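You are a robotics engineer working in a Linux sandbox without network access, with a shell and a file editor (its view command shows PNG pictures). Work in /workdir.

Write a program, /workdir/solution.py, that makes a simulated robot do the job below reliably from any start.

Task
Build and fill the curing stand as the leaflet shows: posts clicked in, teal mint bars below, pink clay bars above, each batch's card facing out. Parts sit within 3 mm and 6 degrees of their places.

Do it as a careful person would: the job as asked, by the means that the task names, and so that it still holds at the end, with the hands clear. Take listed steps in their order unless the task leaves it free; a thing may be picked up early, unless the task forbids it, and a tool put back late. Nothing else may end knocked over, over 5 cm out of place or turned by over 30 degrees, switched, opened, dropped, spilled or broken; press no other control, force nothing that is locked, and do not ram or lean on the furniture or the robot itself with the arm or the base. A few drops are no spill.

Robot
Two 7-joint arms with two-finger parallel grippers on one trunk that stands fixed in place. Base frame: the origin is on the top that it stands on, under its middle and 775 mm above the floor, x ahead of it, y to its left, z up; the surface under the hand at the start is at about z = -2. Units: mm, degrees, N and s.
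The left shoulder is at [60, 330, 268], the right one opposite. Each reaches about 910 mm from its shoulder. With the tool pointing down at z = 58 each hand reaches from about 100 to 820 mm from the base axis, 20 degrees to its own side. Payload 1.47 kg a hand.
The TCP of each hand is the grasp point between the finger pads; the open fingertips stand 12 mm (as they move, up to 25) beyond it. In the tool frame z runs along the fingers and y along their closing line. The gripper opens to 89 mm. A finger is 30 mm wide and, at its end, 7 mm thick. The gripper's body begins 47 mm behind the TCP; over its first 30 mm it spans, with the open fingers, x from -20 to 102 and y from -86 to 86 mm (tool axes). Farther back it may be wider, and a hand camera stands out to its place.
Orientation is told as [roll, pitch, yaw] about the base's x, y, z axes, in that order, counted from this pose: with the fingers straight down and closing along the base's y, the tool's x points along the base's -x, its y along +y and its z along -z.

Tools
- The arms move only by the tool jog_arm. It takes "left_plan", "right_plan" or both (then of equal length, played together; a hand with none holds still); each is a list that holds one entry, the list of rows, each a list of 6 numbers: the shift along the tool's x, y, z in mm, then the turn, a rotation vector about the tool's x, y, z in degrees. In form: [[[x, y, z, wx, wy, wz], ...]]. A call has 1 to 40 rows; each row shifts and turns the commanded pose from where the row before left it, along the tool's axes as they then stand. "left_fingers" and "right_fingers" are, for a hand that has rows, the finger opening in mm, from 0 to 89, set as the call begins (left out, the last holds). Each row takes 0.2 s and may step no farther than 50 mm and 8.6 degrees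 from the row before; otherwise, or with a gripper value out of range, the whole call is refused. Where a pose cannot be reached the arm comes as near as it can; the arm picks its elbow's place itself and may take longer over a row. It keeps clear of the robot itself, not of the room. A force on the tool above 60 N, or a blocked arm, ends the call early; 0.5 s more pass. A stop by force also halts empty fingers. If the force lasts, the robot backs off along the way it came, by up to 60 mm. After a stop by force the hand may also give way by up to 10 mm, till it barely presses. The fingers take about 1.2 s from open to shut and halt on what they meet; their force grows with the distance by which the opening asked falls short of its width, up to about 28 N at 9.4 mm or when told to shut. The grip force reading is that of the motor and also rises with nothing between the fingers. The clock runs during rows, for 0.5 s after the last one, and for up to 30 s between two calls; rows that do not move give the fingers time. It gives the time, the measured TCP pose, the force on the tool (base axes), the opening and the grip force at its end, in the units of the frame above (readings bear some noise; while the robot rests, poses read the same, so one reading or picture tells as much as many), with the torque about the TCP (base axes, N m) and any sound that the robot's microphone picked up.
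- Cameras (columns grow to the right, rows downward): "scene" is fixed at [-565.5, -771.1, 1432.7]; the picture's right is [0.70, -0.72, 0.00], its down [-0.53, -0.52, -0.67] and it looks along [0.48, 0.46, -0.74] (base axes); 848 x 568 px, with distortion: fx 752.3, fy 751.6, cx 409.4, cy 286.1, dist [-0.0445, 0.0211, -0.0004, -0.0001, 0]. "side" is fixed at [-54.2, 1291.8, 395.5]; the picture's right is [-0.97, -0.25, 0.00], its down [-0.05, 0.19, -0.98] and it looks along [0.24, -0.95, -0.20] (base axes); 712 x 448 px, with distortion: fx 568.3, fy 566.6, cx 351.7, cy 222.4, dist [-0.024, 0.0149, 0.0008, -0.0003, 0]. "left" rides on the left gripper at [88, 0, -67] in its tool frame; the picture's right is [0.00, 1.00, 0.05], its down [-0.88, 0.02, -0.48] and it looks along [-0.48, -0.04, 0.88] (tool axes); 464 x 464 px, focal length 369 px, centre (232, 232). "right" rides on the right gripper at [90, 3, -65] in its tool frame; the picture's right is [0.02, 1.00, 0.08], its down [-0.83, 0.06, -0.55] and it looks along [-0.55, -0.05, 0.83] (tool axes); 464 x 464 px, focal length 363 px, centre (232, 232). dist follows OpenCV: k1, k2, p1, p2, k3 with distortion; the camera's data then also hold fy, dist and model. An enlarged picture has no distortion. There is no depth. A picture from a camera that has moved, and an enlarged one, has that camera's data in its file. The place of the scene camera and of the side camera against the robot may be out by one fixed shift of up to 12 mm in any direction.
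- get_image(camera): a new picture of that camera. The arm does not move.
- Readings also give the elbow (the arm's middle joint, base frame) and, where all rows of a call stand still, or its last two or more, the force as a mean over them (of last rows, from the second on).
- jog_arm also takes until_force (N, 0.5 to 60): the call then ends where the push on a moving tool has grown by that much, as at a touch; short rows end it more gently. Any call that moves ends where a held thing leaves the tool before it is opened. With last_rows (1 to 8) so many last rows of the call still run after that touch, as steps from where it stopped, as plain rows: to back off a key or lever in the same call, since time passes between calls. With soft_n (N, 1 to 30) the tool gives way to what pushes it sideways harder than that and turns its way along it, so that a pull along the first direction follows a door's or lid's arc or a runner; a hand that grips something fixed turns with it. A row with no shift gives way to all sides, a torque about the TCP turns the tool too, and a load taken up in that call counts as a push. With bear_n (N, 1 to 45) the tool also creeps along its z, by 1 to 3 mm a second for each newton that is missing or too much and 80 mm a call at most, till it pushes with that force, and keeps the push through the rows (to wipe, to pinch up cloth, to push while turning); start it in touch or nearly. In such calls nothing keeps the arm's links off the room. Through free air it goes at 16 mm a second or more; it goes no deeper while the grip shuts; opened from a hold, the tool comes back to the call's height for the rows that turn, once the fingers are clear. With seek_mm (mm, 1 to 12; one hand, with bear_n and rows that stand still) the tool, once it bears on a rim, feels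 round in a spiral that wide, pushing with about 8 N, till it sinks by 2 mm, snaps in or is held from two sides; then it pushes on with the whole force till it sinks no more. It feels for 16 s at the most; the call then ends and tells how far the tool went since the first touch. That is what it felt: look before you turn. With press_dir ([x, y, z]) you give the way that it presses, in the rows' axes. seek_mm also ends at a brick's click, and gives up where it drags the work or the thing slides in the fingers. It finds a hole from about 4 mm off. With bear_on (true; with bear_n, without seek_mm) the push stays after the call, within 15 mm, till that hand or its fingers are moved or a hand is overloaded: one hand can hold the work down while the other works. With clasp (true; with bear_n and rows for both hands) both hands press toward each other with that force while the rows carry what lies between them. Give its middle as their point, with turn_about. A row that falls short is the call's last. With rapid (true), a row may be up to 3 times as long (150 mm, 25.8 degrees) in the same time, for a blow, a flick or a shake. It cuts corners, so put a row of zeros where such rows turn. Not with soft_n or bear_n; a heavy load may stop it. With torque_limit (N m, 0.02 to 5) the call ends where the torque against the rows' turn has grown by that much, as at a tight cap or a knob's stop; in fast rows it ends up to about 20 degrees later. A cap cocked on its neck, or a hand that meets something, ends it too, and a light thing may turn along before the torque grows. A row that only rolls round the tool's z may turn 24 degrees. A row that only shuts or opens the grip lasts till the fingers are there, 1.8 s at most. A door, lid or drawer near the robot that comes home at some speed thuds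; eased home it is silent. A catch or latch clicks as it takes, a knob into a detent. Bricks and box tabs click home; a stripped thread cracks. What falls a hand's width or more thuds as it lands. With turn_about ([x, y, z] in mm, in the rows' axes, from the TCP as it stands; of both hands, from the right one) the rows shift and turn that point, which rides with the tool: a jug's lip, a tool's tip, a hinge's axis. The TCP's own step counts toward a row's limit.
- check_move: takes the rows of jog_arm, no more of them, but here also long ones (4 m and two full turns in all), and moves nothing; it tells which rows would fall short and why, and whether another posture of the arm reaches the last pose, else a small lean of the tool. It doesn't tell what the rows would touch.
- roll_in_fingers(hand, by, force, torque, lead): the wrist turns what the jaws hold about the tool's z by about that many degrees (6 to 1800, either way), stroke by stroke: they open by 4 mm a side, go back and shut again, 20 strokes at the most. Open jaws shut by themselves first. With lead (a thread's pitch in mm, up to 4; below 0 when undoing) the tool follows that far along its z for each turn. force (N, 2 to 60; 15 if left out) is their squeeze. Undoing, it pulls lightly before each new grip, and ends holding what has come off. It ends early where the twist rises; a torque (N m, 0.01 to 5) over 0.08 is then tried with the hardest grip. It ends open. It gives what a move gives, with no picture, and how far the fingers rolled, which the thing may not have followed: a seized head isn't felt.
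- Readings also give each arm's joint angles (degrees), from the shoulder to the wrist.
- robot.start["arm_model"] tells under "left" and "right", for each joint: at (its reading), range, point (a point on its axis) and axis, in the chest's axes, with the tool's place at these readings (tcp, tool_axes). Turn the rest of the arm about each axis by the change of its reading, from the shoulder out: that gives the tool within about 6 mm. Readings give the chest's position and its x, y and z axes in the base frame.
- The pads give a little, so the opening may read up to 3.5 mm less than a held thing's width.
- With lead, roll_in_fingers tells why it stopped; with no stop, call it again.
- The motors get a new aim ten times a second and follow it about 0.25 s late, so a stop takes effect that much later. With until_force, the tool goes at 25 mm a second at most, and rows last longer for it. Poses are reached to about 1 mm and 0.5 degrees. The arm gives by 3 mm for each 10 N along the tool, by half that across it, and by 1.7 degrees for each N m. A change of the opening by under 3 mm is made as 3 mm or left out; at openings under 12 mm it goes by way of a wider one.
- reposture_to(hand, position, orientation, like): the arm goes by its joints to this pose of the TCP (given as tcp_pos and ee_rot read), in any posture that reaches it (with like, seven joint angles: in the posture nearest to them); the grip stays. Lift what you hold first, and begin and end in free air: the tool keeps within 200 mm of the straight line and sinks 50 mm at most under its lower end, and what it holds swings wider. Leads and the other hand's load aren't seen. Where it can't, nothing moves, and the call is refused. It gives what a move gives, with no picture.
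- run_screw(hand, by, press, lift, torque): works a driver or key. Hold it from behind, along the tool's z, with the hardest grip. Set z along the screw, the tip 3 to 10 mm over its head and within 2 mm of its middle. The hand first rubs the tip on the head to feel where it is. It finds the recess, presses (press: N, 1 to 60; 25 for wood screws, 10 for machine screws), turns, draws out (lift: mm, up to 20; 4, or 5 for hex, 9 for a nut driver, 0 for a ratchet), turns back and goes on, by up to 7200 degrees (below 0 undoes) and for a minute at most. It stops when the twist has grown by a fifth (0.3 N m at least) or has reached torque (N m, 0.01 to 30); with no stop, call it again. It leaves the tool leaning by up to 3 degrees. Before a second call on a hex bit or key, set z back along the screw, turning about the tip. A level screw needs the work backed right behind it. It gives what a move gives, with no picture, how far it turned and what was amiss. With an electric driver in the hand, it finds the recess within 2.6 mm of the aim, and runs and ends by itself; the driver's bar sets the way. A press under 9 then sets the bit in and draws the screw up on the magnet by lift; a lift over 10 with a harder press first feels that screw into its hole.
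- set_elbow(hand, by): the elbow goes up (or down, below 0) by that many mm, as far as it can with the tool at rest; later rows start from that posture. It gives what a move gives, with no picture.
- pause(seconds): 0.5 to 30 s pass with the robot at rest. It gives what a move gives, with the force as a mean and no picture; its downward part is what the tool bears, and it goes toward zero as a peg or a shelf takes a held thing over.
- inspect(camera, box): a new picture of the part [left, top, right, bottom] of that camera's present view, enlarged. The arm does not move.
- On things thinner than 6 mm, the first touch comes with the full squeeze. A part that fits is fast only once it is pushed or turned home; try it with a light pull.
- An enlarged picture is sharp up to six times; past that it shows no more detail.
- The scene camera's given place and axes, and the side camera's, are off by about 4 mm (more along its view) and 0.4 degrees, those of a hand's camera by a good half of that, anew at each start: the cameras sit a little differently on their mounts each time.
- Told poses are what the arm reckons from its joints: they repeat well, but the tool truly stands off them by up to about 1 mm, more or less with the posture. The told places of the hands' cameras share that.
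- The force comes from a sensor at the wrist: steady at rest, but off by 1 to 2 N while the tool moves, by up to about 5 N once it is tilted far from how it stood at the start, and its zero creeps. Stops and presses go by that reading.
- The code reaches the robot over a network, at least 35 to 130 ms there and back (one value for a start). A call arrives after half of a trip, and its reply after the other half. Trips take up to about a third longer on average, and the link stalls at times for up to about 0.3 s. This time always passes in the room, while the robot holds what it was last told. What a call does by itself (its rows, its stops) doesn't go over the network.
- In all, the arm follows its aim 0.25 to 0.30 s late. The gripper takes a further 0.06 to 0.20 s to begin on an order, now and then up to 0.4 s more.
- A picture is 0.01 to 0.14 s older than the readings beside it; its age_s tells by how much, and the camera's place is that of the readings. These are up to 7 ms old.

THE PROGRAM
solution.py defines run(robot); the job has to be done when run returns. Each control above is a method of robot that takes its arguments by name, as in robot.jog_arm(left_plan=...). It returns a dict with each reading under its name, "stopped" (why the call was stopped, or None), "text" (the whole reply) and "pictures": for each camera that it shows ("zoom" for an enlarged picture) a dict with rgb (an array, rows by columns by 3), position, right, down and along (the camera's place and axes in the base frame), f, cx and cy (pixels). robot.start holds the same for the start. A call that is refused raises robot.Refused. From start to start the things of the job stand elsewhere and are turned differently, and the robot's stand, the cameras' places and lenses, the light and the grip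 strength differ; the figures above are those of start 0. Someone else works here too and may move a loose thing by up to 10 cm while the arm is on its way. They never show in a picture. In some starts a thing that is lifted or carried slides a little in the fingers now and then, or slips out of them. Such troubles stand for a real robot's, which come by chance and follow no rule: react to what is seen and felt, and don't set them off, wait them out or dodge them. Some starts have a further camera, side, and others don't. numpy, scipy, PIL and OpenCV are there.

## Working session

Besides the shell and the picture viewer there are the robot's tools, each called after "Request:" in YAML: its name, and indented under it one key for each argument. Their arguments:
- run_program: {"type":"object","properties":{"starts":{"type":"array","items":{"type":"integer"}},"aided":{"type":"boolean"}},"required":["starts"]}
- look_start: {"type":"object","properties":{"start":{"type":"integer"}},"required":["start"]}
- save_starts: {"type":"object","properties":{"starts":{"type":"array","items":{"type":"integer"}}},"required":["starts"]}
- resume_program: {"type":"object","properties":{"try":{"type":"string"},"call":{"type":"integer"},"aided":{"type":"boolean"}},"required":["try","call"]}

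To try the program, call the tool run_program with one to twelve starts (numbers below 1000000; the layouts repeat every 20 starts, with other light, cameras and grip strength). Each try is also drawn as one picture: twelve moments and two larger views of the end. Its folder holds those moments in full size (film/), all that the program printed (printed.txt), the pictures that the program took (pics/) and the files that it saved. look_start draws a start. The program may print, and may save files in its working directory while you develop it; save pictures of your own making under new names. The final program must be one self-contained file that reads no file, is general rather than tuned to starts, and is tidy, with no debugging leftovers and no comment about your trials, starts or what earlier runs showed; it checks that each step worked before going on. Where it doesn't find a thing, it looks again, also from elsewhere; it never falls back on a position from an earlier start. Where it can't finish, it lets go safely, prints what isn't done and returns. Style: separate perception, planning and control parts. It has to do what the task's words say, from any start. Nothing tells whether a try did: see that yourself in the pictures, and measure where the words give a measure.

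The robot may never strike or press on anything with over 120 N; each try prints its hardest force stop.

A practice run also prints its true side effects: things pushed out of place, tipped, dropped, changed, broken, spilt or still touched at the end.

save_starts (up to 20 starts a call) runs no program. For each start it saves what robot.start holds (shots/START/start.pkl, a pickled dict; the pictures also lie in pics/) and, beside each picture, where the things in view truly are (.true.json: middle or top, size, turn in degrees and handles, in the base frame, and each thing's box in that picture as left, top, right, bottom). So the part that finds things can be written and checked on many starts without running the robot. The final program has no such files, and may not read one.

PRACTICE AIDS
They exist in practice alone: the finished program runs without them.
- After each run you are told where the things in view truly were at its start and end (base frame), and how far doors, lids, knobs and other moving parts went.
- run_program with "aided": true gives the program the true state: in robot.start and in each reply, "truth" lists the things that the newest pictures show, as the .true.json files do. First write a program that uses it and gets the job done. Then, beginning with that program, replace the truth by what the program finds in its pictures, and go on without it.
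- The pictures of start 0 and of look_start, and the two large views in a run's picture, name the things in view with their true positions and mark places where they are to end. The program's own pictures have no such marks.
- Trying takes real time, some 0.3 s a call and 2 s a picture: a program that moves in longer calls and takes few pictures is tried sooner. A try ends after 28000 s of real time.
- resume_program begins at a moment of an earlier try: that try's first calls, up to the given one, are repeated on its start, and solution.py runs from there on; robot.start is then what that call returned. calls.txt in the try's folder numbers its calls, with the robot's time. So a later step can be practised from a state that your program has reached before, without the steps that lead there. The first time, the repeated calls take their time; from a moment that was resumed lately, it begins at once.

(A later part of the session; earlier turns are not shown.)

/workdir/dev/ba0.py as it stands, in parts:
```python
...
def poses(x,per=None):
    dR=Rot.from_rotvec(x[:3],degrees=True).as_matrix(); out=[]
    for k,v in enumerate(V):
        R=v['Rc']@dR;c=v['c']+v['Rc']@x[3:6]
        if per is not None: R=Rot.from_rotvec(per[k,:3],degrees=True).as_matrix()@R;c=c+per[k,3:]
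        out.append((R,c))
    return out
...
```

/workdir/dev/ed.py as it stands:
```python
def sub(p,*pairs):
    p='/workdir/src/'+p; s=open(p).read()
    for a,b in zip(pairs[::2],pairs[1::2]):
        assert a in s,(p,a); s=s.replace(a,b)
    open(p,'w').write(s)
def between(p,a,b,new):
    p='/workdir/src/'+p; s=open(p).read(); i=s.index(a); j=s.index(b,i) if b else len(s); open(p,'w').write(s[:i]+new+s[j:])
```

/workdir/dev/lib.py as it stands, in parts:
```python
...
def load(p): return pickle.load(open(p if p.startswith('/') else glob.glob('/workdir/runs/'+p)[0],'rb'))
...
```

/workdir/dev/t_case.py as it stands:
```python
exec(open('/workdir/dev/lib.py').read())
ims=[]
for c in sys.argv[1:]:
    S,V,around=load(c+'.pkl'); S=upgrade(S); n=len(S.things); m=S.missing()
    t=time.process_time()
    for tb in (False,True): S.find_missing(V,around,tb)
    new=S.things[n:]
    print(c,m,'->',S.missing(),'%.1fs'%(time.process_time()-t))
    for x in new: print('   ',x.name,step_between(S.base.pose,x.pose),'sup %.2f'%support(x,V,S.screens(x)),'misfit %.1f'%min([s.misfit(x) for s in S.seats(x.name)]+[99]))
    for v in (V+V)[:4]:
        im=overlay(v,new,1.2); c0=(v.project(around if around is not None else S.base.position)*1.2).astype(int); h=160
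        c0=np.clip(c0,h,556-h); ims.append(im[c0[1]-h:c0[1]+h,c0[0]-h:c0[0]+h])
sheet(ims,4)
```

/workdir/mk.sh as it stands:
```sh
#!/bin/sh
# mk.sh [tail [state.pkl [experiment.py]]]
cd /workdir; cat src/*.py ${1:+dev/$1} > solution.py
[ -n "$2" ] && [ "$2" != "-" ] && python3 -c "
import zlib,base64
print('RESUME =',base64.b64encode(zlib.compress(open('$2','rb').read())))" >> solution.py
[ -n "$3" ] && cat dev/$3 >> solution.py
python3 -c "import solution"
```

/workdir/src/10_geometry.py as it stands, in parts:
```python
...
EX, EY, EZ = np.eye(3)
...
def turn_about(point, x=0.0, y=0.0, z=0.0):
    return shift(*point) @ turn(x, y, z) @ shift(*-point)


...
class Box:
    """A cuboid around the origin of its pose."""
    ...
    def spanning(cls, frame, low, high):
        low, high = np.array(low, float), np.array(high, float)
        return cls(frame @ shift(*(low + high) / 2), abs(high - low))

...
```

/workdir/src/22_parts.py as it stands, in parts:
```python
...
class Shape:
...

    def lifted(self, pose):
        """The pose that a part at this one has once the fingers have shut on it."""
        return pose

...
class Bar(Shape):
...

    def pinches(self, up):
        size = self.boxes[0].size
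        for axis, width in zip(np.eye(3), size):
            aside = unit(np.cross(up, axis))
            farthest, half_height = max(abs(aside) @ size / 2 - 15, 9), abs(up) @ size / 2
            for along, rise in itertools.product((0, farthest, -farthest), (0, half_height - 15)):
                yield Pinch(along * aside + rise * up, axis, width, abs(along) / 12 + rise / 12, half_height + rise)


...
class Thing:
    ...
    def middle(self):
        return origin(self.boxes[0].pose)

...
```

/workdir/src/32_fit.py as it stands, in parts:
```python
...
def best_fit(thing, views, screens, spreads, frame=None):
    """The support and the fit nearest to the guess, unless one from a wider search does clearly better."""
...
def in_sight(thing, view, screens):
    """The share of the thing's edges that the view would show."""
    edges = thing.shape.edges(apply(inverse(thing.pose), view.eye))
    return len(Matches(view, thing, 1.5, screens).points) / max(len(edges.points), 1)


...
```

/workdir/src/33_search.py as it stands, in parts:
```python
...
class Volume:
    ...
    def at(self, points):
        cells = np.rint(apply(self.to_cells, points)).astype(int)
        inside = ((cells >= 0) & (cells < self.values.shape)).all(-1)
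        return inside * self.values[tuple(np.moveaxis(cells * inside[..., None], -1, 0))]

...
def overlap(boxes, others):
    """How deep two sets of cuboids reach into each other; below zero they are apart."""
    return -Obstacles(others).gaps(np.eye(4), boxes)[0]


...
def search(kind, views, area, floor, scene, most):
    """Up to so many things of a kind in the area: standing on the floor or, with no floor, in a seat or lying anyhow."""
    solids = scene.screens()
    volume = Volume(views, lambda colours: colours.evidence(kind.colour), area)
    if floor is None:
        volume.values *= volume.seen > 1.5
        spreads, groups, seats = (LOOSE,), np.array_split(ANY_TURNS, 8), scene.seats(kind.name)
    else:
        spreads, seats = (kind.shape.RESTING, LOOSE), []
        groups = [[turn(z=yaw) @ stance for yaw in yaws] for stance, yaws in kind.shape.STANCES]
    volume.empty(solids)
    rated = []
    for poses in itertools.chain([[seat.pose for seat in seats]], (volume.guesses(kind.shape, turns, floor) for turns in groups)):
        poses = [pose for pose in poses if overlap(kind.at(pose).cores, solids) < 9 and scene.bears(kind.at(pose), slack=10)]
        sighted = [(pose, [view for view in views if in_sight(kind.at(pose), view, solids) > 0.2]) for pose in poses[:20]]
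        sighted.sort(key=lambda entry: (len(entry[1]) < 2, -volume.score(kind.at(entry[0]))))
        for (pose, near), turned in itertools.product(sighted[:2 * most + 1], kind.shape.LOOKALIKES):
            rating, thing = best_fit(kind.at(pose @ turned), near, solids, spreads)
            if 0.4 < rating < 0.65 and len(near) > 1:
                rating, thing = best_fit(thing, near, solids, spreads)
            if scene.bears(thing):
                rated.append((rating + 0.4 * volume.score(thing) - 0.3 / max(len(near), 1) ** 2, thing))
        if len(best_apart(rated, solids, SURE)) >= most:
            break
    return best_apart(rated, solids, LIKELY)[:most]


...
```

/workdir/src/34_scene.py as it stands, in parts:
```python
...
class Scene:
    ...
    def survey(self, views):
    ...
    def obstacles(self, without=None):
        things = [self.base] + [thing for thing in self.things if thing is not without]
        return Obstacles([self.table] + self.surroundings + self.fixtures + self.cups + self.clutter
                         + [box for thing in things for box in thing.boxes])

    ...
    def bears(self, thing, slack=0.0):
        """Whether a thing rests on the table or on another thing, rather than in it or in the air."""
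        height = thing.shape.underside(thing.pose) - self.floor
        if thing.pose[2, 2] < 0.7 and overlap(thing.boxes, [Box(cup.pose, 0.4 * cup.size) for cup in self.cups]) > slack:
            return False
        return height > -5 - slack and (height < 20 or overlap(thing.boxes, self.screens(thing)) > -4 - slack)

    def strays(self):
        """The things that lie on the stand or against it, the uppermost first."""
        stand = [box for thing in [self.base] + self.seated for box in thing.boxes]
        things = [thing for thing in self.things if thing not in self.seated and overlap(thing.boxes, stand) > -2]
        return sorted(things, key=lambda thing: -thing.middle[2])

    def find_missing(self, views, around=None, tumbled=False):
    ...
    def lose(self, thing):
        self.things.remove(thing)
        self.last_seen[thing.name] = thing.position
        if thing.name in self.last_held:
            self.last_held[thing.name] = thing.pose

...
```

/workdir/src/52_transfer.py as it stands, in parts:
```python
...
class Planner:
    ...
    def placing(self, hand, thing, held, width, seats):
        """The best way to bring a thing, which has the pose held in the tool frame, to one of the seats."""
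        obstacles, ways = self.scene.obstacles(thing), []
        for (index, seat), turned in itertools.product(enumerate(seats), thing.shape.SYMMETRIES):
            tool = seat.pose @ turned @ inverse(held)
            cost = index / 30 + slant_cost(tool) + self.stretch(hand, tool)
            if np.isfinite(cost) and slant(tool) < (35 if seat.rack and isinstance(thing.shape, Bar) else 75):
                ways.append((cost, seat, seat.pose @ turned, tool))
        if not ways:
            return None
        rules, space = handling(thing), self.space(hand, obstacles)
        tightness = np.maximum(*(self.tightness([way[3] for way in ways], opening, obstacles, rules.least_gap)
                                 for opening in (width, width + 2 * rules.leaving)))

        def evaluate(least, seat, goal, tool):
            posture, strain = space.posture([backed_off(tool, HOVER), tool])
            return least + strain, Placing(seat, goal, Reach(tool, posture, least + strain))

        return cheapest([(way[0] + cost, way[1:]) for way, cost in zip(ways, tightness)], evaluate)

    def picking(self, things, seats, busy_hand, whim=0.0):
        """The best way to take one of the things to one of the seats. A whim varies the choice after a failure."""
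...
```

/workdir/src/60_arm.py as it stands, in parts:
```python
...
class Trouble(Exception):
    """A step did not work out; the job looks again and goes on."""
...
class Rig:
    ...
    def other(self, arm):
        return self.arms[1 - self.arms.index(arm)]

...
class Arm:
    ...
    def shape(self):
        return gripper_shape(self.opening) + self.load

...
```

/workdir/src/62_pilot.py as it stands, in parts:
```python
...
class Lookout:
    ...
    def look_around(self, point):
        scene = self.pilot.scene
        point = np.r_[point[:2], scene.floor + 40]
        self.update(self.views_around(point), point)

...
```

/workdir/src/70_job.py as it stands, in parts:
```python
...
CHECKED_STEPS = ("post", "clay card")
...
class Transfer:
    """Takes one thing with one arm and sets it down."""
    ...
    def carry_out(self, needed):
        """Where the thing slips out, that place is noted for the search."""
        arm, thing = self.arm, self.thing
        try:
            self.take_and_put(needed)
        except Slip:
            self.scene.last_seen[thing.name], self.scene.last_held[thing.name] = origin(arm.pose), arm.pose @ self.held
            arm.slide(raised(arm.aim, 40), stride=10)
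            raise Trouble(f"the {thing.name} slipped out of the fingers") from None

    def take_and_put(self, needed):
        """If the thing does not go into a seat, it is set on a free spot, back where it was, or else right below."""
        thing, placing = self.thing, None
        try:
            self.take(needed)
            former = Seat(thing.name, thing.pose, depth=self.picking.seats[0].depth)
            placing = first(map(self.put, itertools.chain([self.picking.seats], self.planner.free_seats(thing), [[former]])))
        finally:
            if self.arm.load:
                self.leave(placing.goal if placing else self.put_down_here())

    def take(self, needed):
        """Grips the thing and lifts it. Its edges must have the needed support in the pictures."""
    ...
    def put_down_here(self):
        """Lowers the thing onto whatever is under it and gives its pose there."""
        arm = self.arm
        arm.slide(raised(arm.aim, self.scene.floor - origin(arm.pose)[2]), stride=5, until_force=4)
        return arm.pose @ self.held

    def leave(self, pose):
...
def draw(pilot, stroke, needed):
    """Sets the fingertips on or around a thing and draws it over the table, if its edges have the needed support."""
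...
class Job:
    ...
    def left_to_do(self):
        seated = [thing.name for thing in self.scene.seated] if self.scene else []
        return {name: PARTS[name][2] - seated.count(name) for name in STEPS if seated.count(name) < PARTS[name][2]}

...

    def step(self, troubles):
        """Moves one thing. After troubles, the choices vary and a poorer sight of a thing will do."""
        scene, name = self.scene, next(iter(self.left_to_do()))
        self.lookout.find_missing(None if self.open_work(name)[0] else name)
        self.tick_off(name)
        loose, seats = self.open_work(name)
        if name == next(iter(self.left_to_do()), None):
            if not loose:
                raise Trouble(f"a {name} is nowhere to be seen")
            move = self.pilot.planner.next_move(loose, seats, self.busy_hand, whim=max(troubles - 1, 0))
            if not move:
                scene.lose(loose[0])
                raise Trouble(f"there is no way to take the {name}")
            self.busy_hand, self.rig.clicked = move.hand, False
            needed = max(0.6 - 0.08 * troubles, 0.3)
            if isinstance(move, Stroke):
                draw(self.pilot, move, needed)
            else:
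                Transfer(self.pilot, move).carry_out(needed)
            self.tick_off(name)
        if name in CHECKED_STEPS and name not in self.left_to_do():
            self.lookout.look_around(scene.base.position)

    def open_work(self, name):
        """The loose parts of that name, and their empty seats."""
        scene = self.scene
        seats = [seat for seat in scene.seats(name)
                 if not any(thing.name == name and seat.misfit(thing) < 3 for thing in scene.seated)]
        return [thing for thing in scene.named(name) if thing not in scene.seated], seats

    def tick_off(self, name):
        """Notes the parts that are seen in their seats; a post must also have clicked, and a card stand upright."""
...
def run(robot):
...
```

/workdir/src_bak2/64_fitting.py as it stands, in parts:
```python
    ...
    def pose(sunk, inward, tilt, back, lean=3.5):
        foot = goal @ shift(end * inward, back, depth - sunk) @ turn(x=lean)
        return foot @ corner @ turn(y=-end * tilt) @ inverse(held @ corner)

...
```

View /workdir/v/a.png

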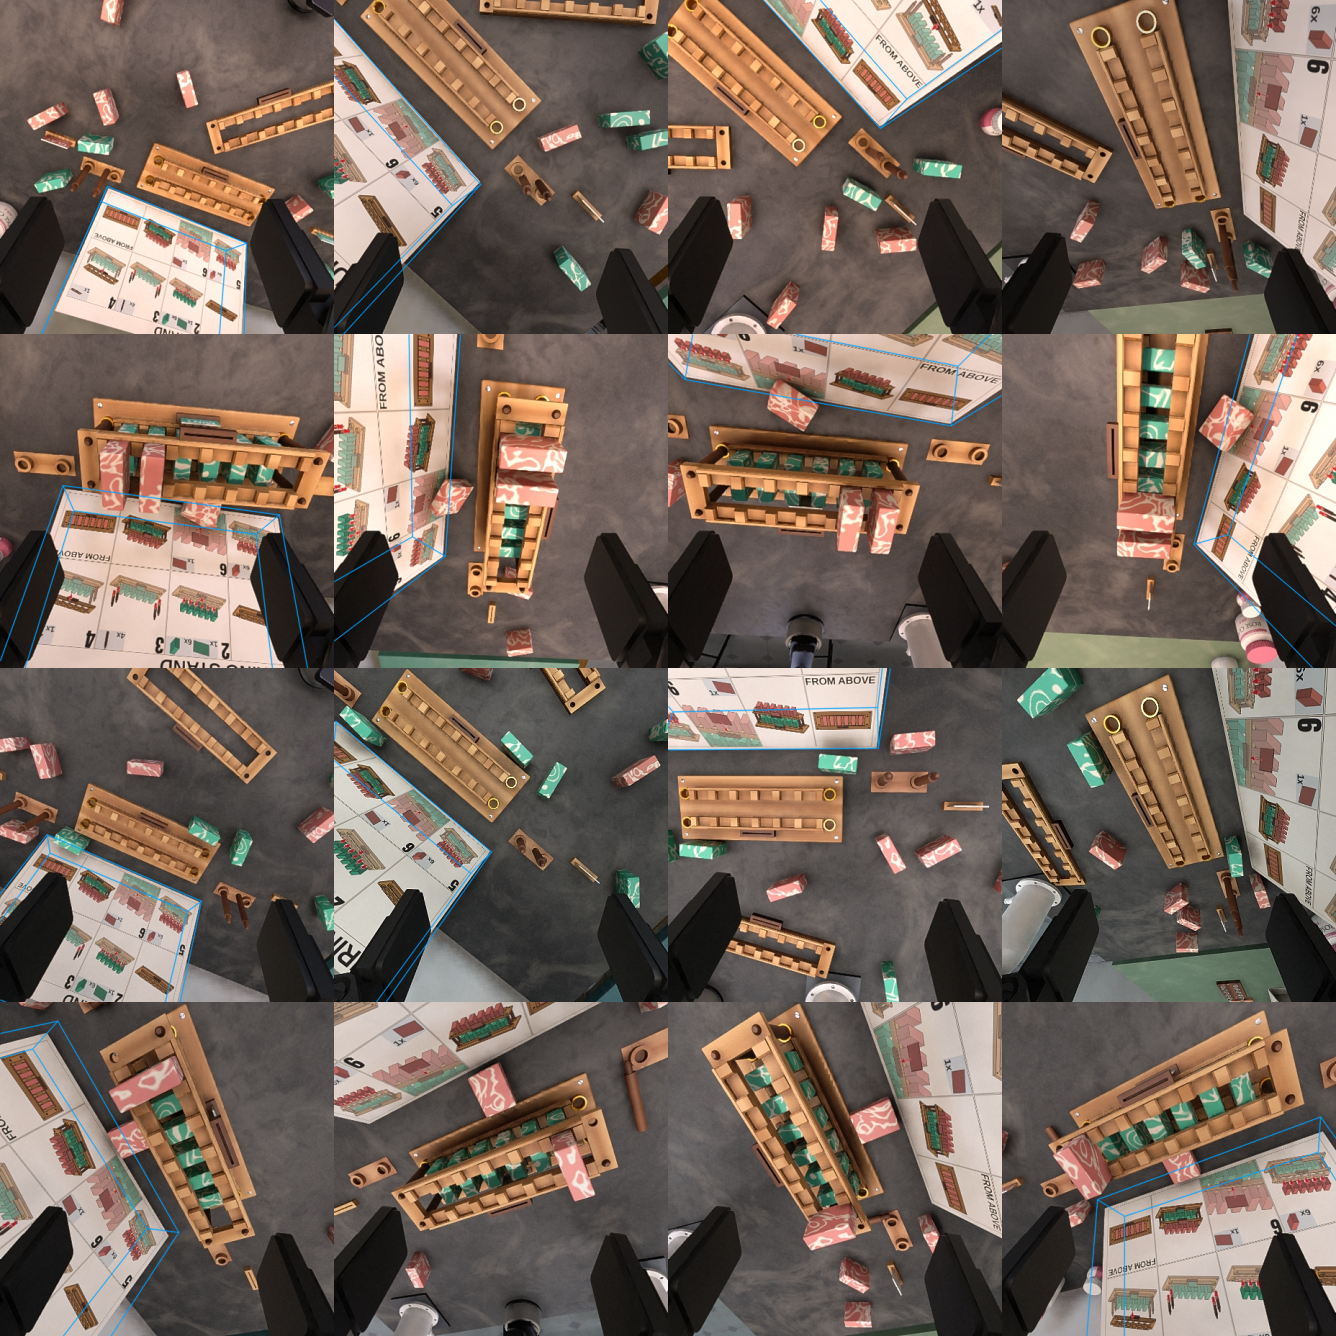

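```bash
cd /workdir && python3 - <<'E'
exec(open('/workdir/dev/ed.py').read())
sub('22_parts.py','''    def lifted(self, pose):
        """The pose that a part at this one has once the fingers have shut on it."""
''','''    def lookalikes(self, pose):
        """The poses that a rough search cannot tell from this one."""
        return [pose @ turned for turned in self.LOOKALIKES]

    def lifted(self, pose):
        """The pose that a part at this one has once the fingers have shut on it."""
''','''    def pinches(self, up):
        first, across, radius =''','''    def lookalikes(self, pose):
        end_over_end = turn_about((self.PIN_LENGTH - self.LENGTH) / 2 * self.scale * EZ, x=180)
        return [pose] if pose[2, 2] > 0.87 else [pose, pose @ end_over_end]

    def pinches(self, up):
        first, across, radius =''')
sub('33_search.py','''        for (pose, near), turned in itertools.product(sighted[:2 * most + 1], kind.shape.LOOKALIKES):
            rating, thing = best_fit(kind.at(pose @ turned), near, solids, spreads)
''','''        for pose, near in [(alike, near) for pose, near in sighted[:2 * most + 1] for alike in kind.shape.lookalikes(pose)]:
            rating, thing = best_fit(kind.at(pose), near, solids, spreads)
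''')
sub('34_scene.py','''    def strays(self):
        """The things that lie on the stand or against it, the uppermost first."""
        stand = [box for thing in [self.base] + self.seated for box in thing.boxes]
        things = [thing for thing in self.things if thing not in self.seated and overlap(thing.boxes, stand) > -2]
        return sorted(things, key=lambda thing: -thing.middle[2])
''','''    def strays(self):
        """The things that have come to lie on the stand without being in a seat, the uppermost first."""
        stand = Box.spanning(self.base.pose, *np.array([(-165, -58, 0), (165, 42, 200)]) * self.scale)
        things = [thing for thing in self.things if thing not in self.seated and overlap(thing.boxes, [stand]) > 0]
        return sorted(things, key=lambda thing: -thing.middle[2])
''')
between('70_job.py','    def step(self, troubles):','    def open_work(','''    def step(self, troubles):
        """Moves one thing. After troubles, the choices vary and a poorer sight of a thing will do."""
        scene, name = self.scene, next(iter(self.left_to_do()))
        self.lookout.find_missing(None if self.open_work(name)[0] else name)
        self.tick_off(name)
        if name == next(iter(self.left_to_do()), None):
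            move = self.next_move(name, whim=max(troubles - 1, 0))
            self.busy_hand, self.rig.clicked = move.hand, False
            needed = max(0.6 - 0.08 * troubles, 0.3)
            if isinstance(move, Stroke):
                draw(self.pilot, move, needed)
            elif not Transfer(self.pilot, move).carry_out(needed):
                self.lookout.look_around(scene.base.position)
            self.tick_off(name)
        if name in CHECKED_STEPS and name not in self.left_to_do():
            self.lookout.look_around(scene.base.position)

    def next_move(self, name, whim):
        """What lies on the stand is cleared before anything else is brought to it."""
        loose, seats = self.open_work(name)
        if not loose:
            raise Trouble(f"a {name} is nowhere to be seen")
        groups = [[thing] for thing in self.scene.strays() if thing in loose] + [loose]
        move = first(self.pilot.planner.next_move(things, seats, self.busy_hand, whim) for things in groups)
        if not move:
            self.scene.lose(loose[0])
            raise Trouble(f"there is no way to take the {name}")
        return move

''')
sub('70_job.py','''        """Where the thing slips out, that place is noted for the search."""
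        arm, thing = self.arm, self.thing
        try:
            self.take_and_put(needed)
''','''        """Tells whether the thing got to where it was meant to. Where it slips out, that place is noted for the search."""
        arm, thing = self.arm, self.thing
        try:
            placing = self.take_and_put(needed)
''','''            raise Trouble(f"the {thing.name} slipped out of the fingers") from None
''','''            raise Trouble(f"the {thing.name} slipped out of the fingers") from None
        return bool(placing) and placing.seat in self.picking.seats
''','''                self.leave(placing.goal if placing else self.put_down_here())
''','''                self.leave(placing.goal if placing else self.put_down_here())
        return placing
''')
sub('52_transfer.py','''        obstacles, ways = self.scene.obstacles(thing), []
''','''        obstacles, ways = self.scene.obstacles(thing), []
        strays = [box for other in self.scene.strays() if other is not thing for box in other.boxes]
        seats = [seat for seat in seats if not strays or overlap(thing.at(seat.pose).cores, strays) < -2]
''')
E
python3 dev/t_case.py 041_start214/s060 041_start214/s079 041_start214/s097 041_start209/s050 041_start201/s030 041_start202/s042; cat dev/x_over.py; sed -n 1,101p src/64_fitting.py
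```

```text
041_start214/s060 {'post': 1} -> {} 4.6s
    post [-107.92   30.09   98.54  -19.31   28.06  -66.09] sup 0.75 misfit 13.4
041_start214/s079 {'post': 1} -> {'post': 1} 11.3s
041_start214/s097 {'post': 2} -> {'post': 1} 9.7s
    post [-204.13   24.85   -6.16  -11.11   89.42   11.13] sup 0.62 misfit 39.5
041_start209/s050 {'post': 1} -> {} 9.5s
    post [154.62  -5.54  14.1   92.3  -10.65 -88.74] sup 0.63 misfit 31.5
041_start201/s030 {'mint bar': 1} -> {'mint bar': 1} 8.5s
041_start202/s042 {'mint bar': 1} -> {} 3.8s
    mint bar [-195.54    9.64   10.9     0.13   61.32    4.75] sup 0.74 misfit 30.2
def experiment(robot):
    rng = np.random.default_rng(int(abs(robot.start['left_tcp_pos'][0]) * 10 + abs(robot.start['pictures']['scene']['position'][0]) * 100))
    carry = Transfer.carry; count = {}
    ODDS = globals().get('ODDS', dict(card=0.0, post=0.3, bar=0.35, shelf=0.6))
    def dropping(T, reach):
        ok = carry(T, reach); arm = T.arm; kind = T.thing.name.split()[-1]
        if ok and np.linalg.norm((origin(reach.tool) - T.scene.base.position)[:2]) < 190 and count.get(T.thing.name, 0) < 1 + (kind == 'bar') and rng.random() < ODDS[kind]:
            count[T.thing.name] = count.get(T.thing.name, 0) + 1
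            far = rng.choice([0, 8, 25]); off = np.r_[rng.normal(size=2) * far, rng.uniform(-15, 30) if far == 0 else 40]
            arm.slide(raised(arm.aim, off[2])); arm.slide(shift(*off[:2]) @ arm.aim)
            print('X DROP', T.thing.name, off, _S['calls'])
            arm.load = []
            arm.slide(arm.aim, opening=T.width + 8, rest=2); arm.slide(raised(arm.aim, 60)); arm.set_fingers(0)
            raise Slip
        return ok
    Transfer.carry = dropping
    Job.MOST_TROUBLES = 4
    _run(robot)
# ======================================================================================
# Control: putting a held part into its seat
# ======================================================================================

def height_over(arm, tool):
    return origin(arm.pose)[2] - origin(tool)[2]


def touch_down(arm, tool, depth, foot, within):
    """Lowers the held part until it meets something, and tells how far that is above its seat."""
    above = raised(tool, depth + 6)
    if not arm.slide(above, stride=5, until_force=5)["stopped"]:
        arm.trim(above, foot, within)
        arm.slide(raised(arm.aim, -depth - 11), stride=1.5, until_force=4)
    return height_over(arm, tool)


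def press(arm, force, done):
    """Presses straight down, harder and harder, until done or at that force, and lets up again."""
    start = arm.aim
    for _ in range(16):
        if done() or arm.force[2] > force:
            break
        astray = np.clip(origin(arm.pose) - origin(start) - 0.3 * arm.force, -3, 3)
        arm.slide(shift(-astray[0], -astray[1], -3) @ arm.aim, stride=2.5)
    arm.slide(raised(start, height_over(arm, start)), stride=6)


def set_down(arm, thing, held, tool, depth):
    """Lowers a part into its place. Where it catches on the way in, it is pressed lightly."""
    if 2 < touch_down(arm, tool, depth, [origin(held)], 0.7) < depth - 1.5:
        press(arm, 8, lambda: height_over(arm, tool) < 1.5)
    return abs(height_over(arm, tool)) < 3.5


def seat_post(arm, post, held, tool, depth):
    """Sticks the post into its socket, where it may still have to be pressed home."""
    foot = apply(held, [-Post.LENGTH * post.shape.scale * EZ])
    if depth - 5 < touch_down(arm, tool, depth, foot, 0.8) < depth + 5:
        arm.jog([arm.STILL] * 3, bear_n=8, seek_mm=4, press_dir=(-arm.pose[2, :3]).tolist())
    return height_over(arm, tool) < depth - 6


def dip(arm, above, depth, across):
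    """Lowers the held part from above a rim to a depth below it. If it meets the rim, it feels across for the opening."""
    bottom, lowest = raised(arm.aim, -above - depth), depth
    steps = list(np.diff([0.0, -0.8, -1.5, 0.8, 1.5, 2.2, -2.2, -2.9, 2.9, 0.0]))
    while steps:
        touched = arm.slide(raised(arm.aim, bottom[2, 3] - arm.aim[2, 3]), stride=1, until_force=3)["stopped"]
        height = height_over(arm, bottom)
        if not touched or height < 1.5:
            return True
        if height > lowest - 0.7:
            arm.slide(shift(*steps.pop(0) * across) @ arm.aim)
        lowest = min(lowest, height)
    return False


def edge_up(arm, way, most):
    """Shifts along a way in small steps, by so much at most, until the held part just meets something."""
    before = arm.force
    for _ in range(round(most / 0.6)):
        arm.slide(shift(*0.6 * way) @ arm.aim)
        if (before - arm.force) @ way > 1.5:
            arm.slide(shift(*-0.7 * way) @ arm.aim)
            break


def seat_card(arm, card, held, tool, depth):
    """Feels for the holder's top, dips one corner into the slot, slides it to the slot's end, and swings the rest in.

    Meanwhile the card leans forward, which keeps the rear finger off the bars.
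    """
    goal, tilt = tool @ held, 9
    end = min((1, -1), key=lambda side: slant(goal @ turn(y=-tilt * side) @ inverse(held)))
    corner = shift(x=-end * Card.WIDTH / 2 * card.shape.scale[0])

    def swung(pose, **angles):
        return pose @ held @ corner @ turn(**angles) @ inverse(held @ corner)

    def over(height, back):
        return swung(goal @ shift(4 * end, back, depth + height) @ turn(x=3.5) @ inverse(held), y=-tilt * end)

    arm.slide(over(20, -3), stride=8, swing=3, until_force=4)
    if not arm.slide(over(-6, -3), stride=1.5, until_force=3)["stopped"]:
        return False
    rim = height_over(arm, over(0, -3))
    arm.jog(arm.rows_through([over(rim + 2, -3), over(rim + 2, 0)], 2), until_force=8)
    if not dip(arm, 2, 5, goal[:3, 1]):
        return False
    edge_up(arm, -end * goal[:3, 0], 9)
    arm.slide(swung(arm.aim, y=tilt * end), stride=1.5, swing=1.5)
    arm.slide(raised(arm.aim, -depth), stride=1.5, until_force=5)
    press(arm, 5, lambda: height_over(arm, tool) < rim + 1.5)
    arm.slide(swung(arm.aim, x=-3.5), swing=1)
    return height_over(arm, tool) < rim + 3.5


SEATING = {Bar: set_down, Post: seat_post, Shelf: set_down, Card: seat_card}
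```

```bash
cd /workdir && cat dev/t_surveys.py; (timeout 560 python3 dev/t_surveys.py 0 04 > /tmp/s0 2>&1 &) ; timeout 560 python3 dev/t_surveys.py 1 04 | cut -c1-160; sleep 10; cut -c1-160 /tmp/s0
```

```text
exec(open('/workdir/dev/lib.py').read())
fs={int(f.split("start")[1].split("/")[0]):f for f in sorted(glob.glob("/workdir/runs/%s*/survey.pkl"%(sys.argv[2] if len(sys.argv)>2 else "")))}
part=int(sys.argv[1])
for i,(s,f) in enumerate(sorted(fs.items())):
    if i%2!=part: continue
    try: S,V,a=load(f)
    except Exception as e: print(s,'load',e); continue
    upgrade(S); S.last_held={}; t0=time.time(); S.find_missing(V); m=S.missing(); S.find_missing(V,tumbled=True)
    print(s,f[14:28],m,S.missing(),'%.0fs'%(time.time()-t0), 'min support %.2f'%min(support(t,V,S.screens(t)) for t in S.things),flush=True)
201 041_start201/s {} {} 38s min support 0.74
203 040_start203/s {} {} 37s min support 0.76
207 040_start207/s {} {} 39s min support 0.75
210 040_start210/s {} {} 44s min support 0.77
213 040_start213/s {} {} 47s min support 0.71
216 040_start216/s {'clay bar': 1} {'clay bar': 1} 71s min support 0.71
219 041_start219/s {} {} 47s min support 0.73
200 040_start200/s {} {} 48s min support 0.73
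202 041_start202/s {} {} 64s min support 0.74
204 041_start204/s {} {} 44s min support 0.73
209 041_start209/s {} {} 39s min support 0.77
212 040_start212/s {} {} 47s min support 0.75
214 041_start214/s {} {} 42s min support 0.71
```

```bash
cd /workdir && python3 - <<'E'
exec(open('/workdir/dev/ed.py').read())
sub('33_search.py','''        poses = [pose for pose in poses if overlap(kind.at(pose).cores, solids) < 9 and scene.bears(kind.at(pose), slack=10)]
        sighted = [(pose, [view for view in views if in_sight(kind.at(pose), view, solids) > 0.2]) for pose in poses[:20]]
''','''        poses = (pose for pose in poses if overlap(kind.at(pose).cores, solids) < 9 and scene.bears(kind.at(pose), slack=10))
        sighted = [(pose, [view for view in views if in_sight(kind.at(pose), view, solids) > 0.2])
                   for pose in itertools.islice(poses, 20)]
''')
E
grep "searched" runs/040_start216/printed.txt | head -5; cat > /tmp/p.py <<'E'
exec(open('/workdir/dev/lib.py').read())
import cProfile,pstats
S,V,a=load('041_start202/survey.pkl'); V=V[:18]
cProfile.run('S.find_missing(V)','/tmp/prof'); pstats.Stats('/tmp/prof').sort_stats('cumtime').print_stats(14)
E
python3 /tmp/p.py | tail -20 | cut -c1-140; cat src/00_head.py
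```

```text
  searched 17 None False missing {'clay bar': 1}
  searched 17 None True missing {'clay bar': 1}
  searched 9 None False missing {}
  searched 9 None True missing {}
  searched 5 [147.3 194.1  35. ] False missing {}
   Ordered by: cumulative time
   List reduced from 377 to 14 due to restriction <14>

   ncalls  tottime  percall  cumtime  percall filename:lineno(function)
        1    0.000    0.000   37.629   37.629 {built-in method builtins.exec}
        1    0.000    0.000   37.628   37.628 <string>:1(<module>)
        1    0.003    0.003   37.628   37.628 /workdir/src/34_scene.py:97(find_missing)
        5    0.006    0.001   37.111    7.422 /workdir/src/33_search.py:79(search)
       35    0.007    0.000   24.992    0.714 /workdir/src/32_fit.py:123(best_fit)
     5274    0.585    0.000   24.517    0.005 /workdir/src/32_fit.py:19(__init__)
      117    0.058    0.000   20.105    0.172 /workdir/src/32_fit.py:98(fit)
     3998    0.025    0.000   16.413    0.004 /workdir/src/32_fit.py:103(<genexpr>)
    12168    2.147    0.000   16.402    0.001 /workdir/src/22_parts.py:30(of_box)
     2322    0.103    0.000   13.607    0.006 /workdir/src/22_parts.py:282(edges)
        5    0.431    0.086    5.204    1.041 /workdir/src/33_search.py:9(__init__)
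      648    0.009    0.000    5.040    0.008 /workdir/src/32_fit.py:167(in_sight)
      117    0.008    0.000    4.880    0.042 /workdir/src/32_fit.py:117(support)


"""Builds and fills the soap curing stand with two arms.

The leaflet's order is kept: mint bars and mint card, posts, upper shelf, clay bars, clay card.
The file has five parts: geometry, part models, perception, planning and control.
Lengths are in mm, angles in degrees, and a pose is a 4 x 4 matrix in the base frame.
"""
import itertools
from contextlib import contextmanager, suppress
from dataclasses import dataclass, field
from functools import cached_property

import cv2
import numpy as np
from scipy import ndimage
from scipy.sparse import csgraph
from scipy.spatial.transform import Rotation
```

```bash
cd /workdir && ./mk.sh tail_log.py && df -h /workdir | tail -1 && du -sh runs
```

```text
/dev/vda        252G   13G   69G  16% /
11G	runs
```

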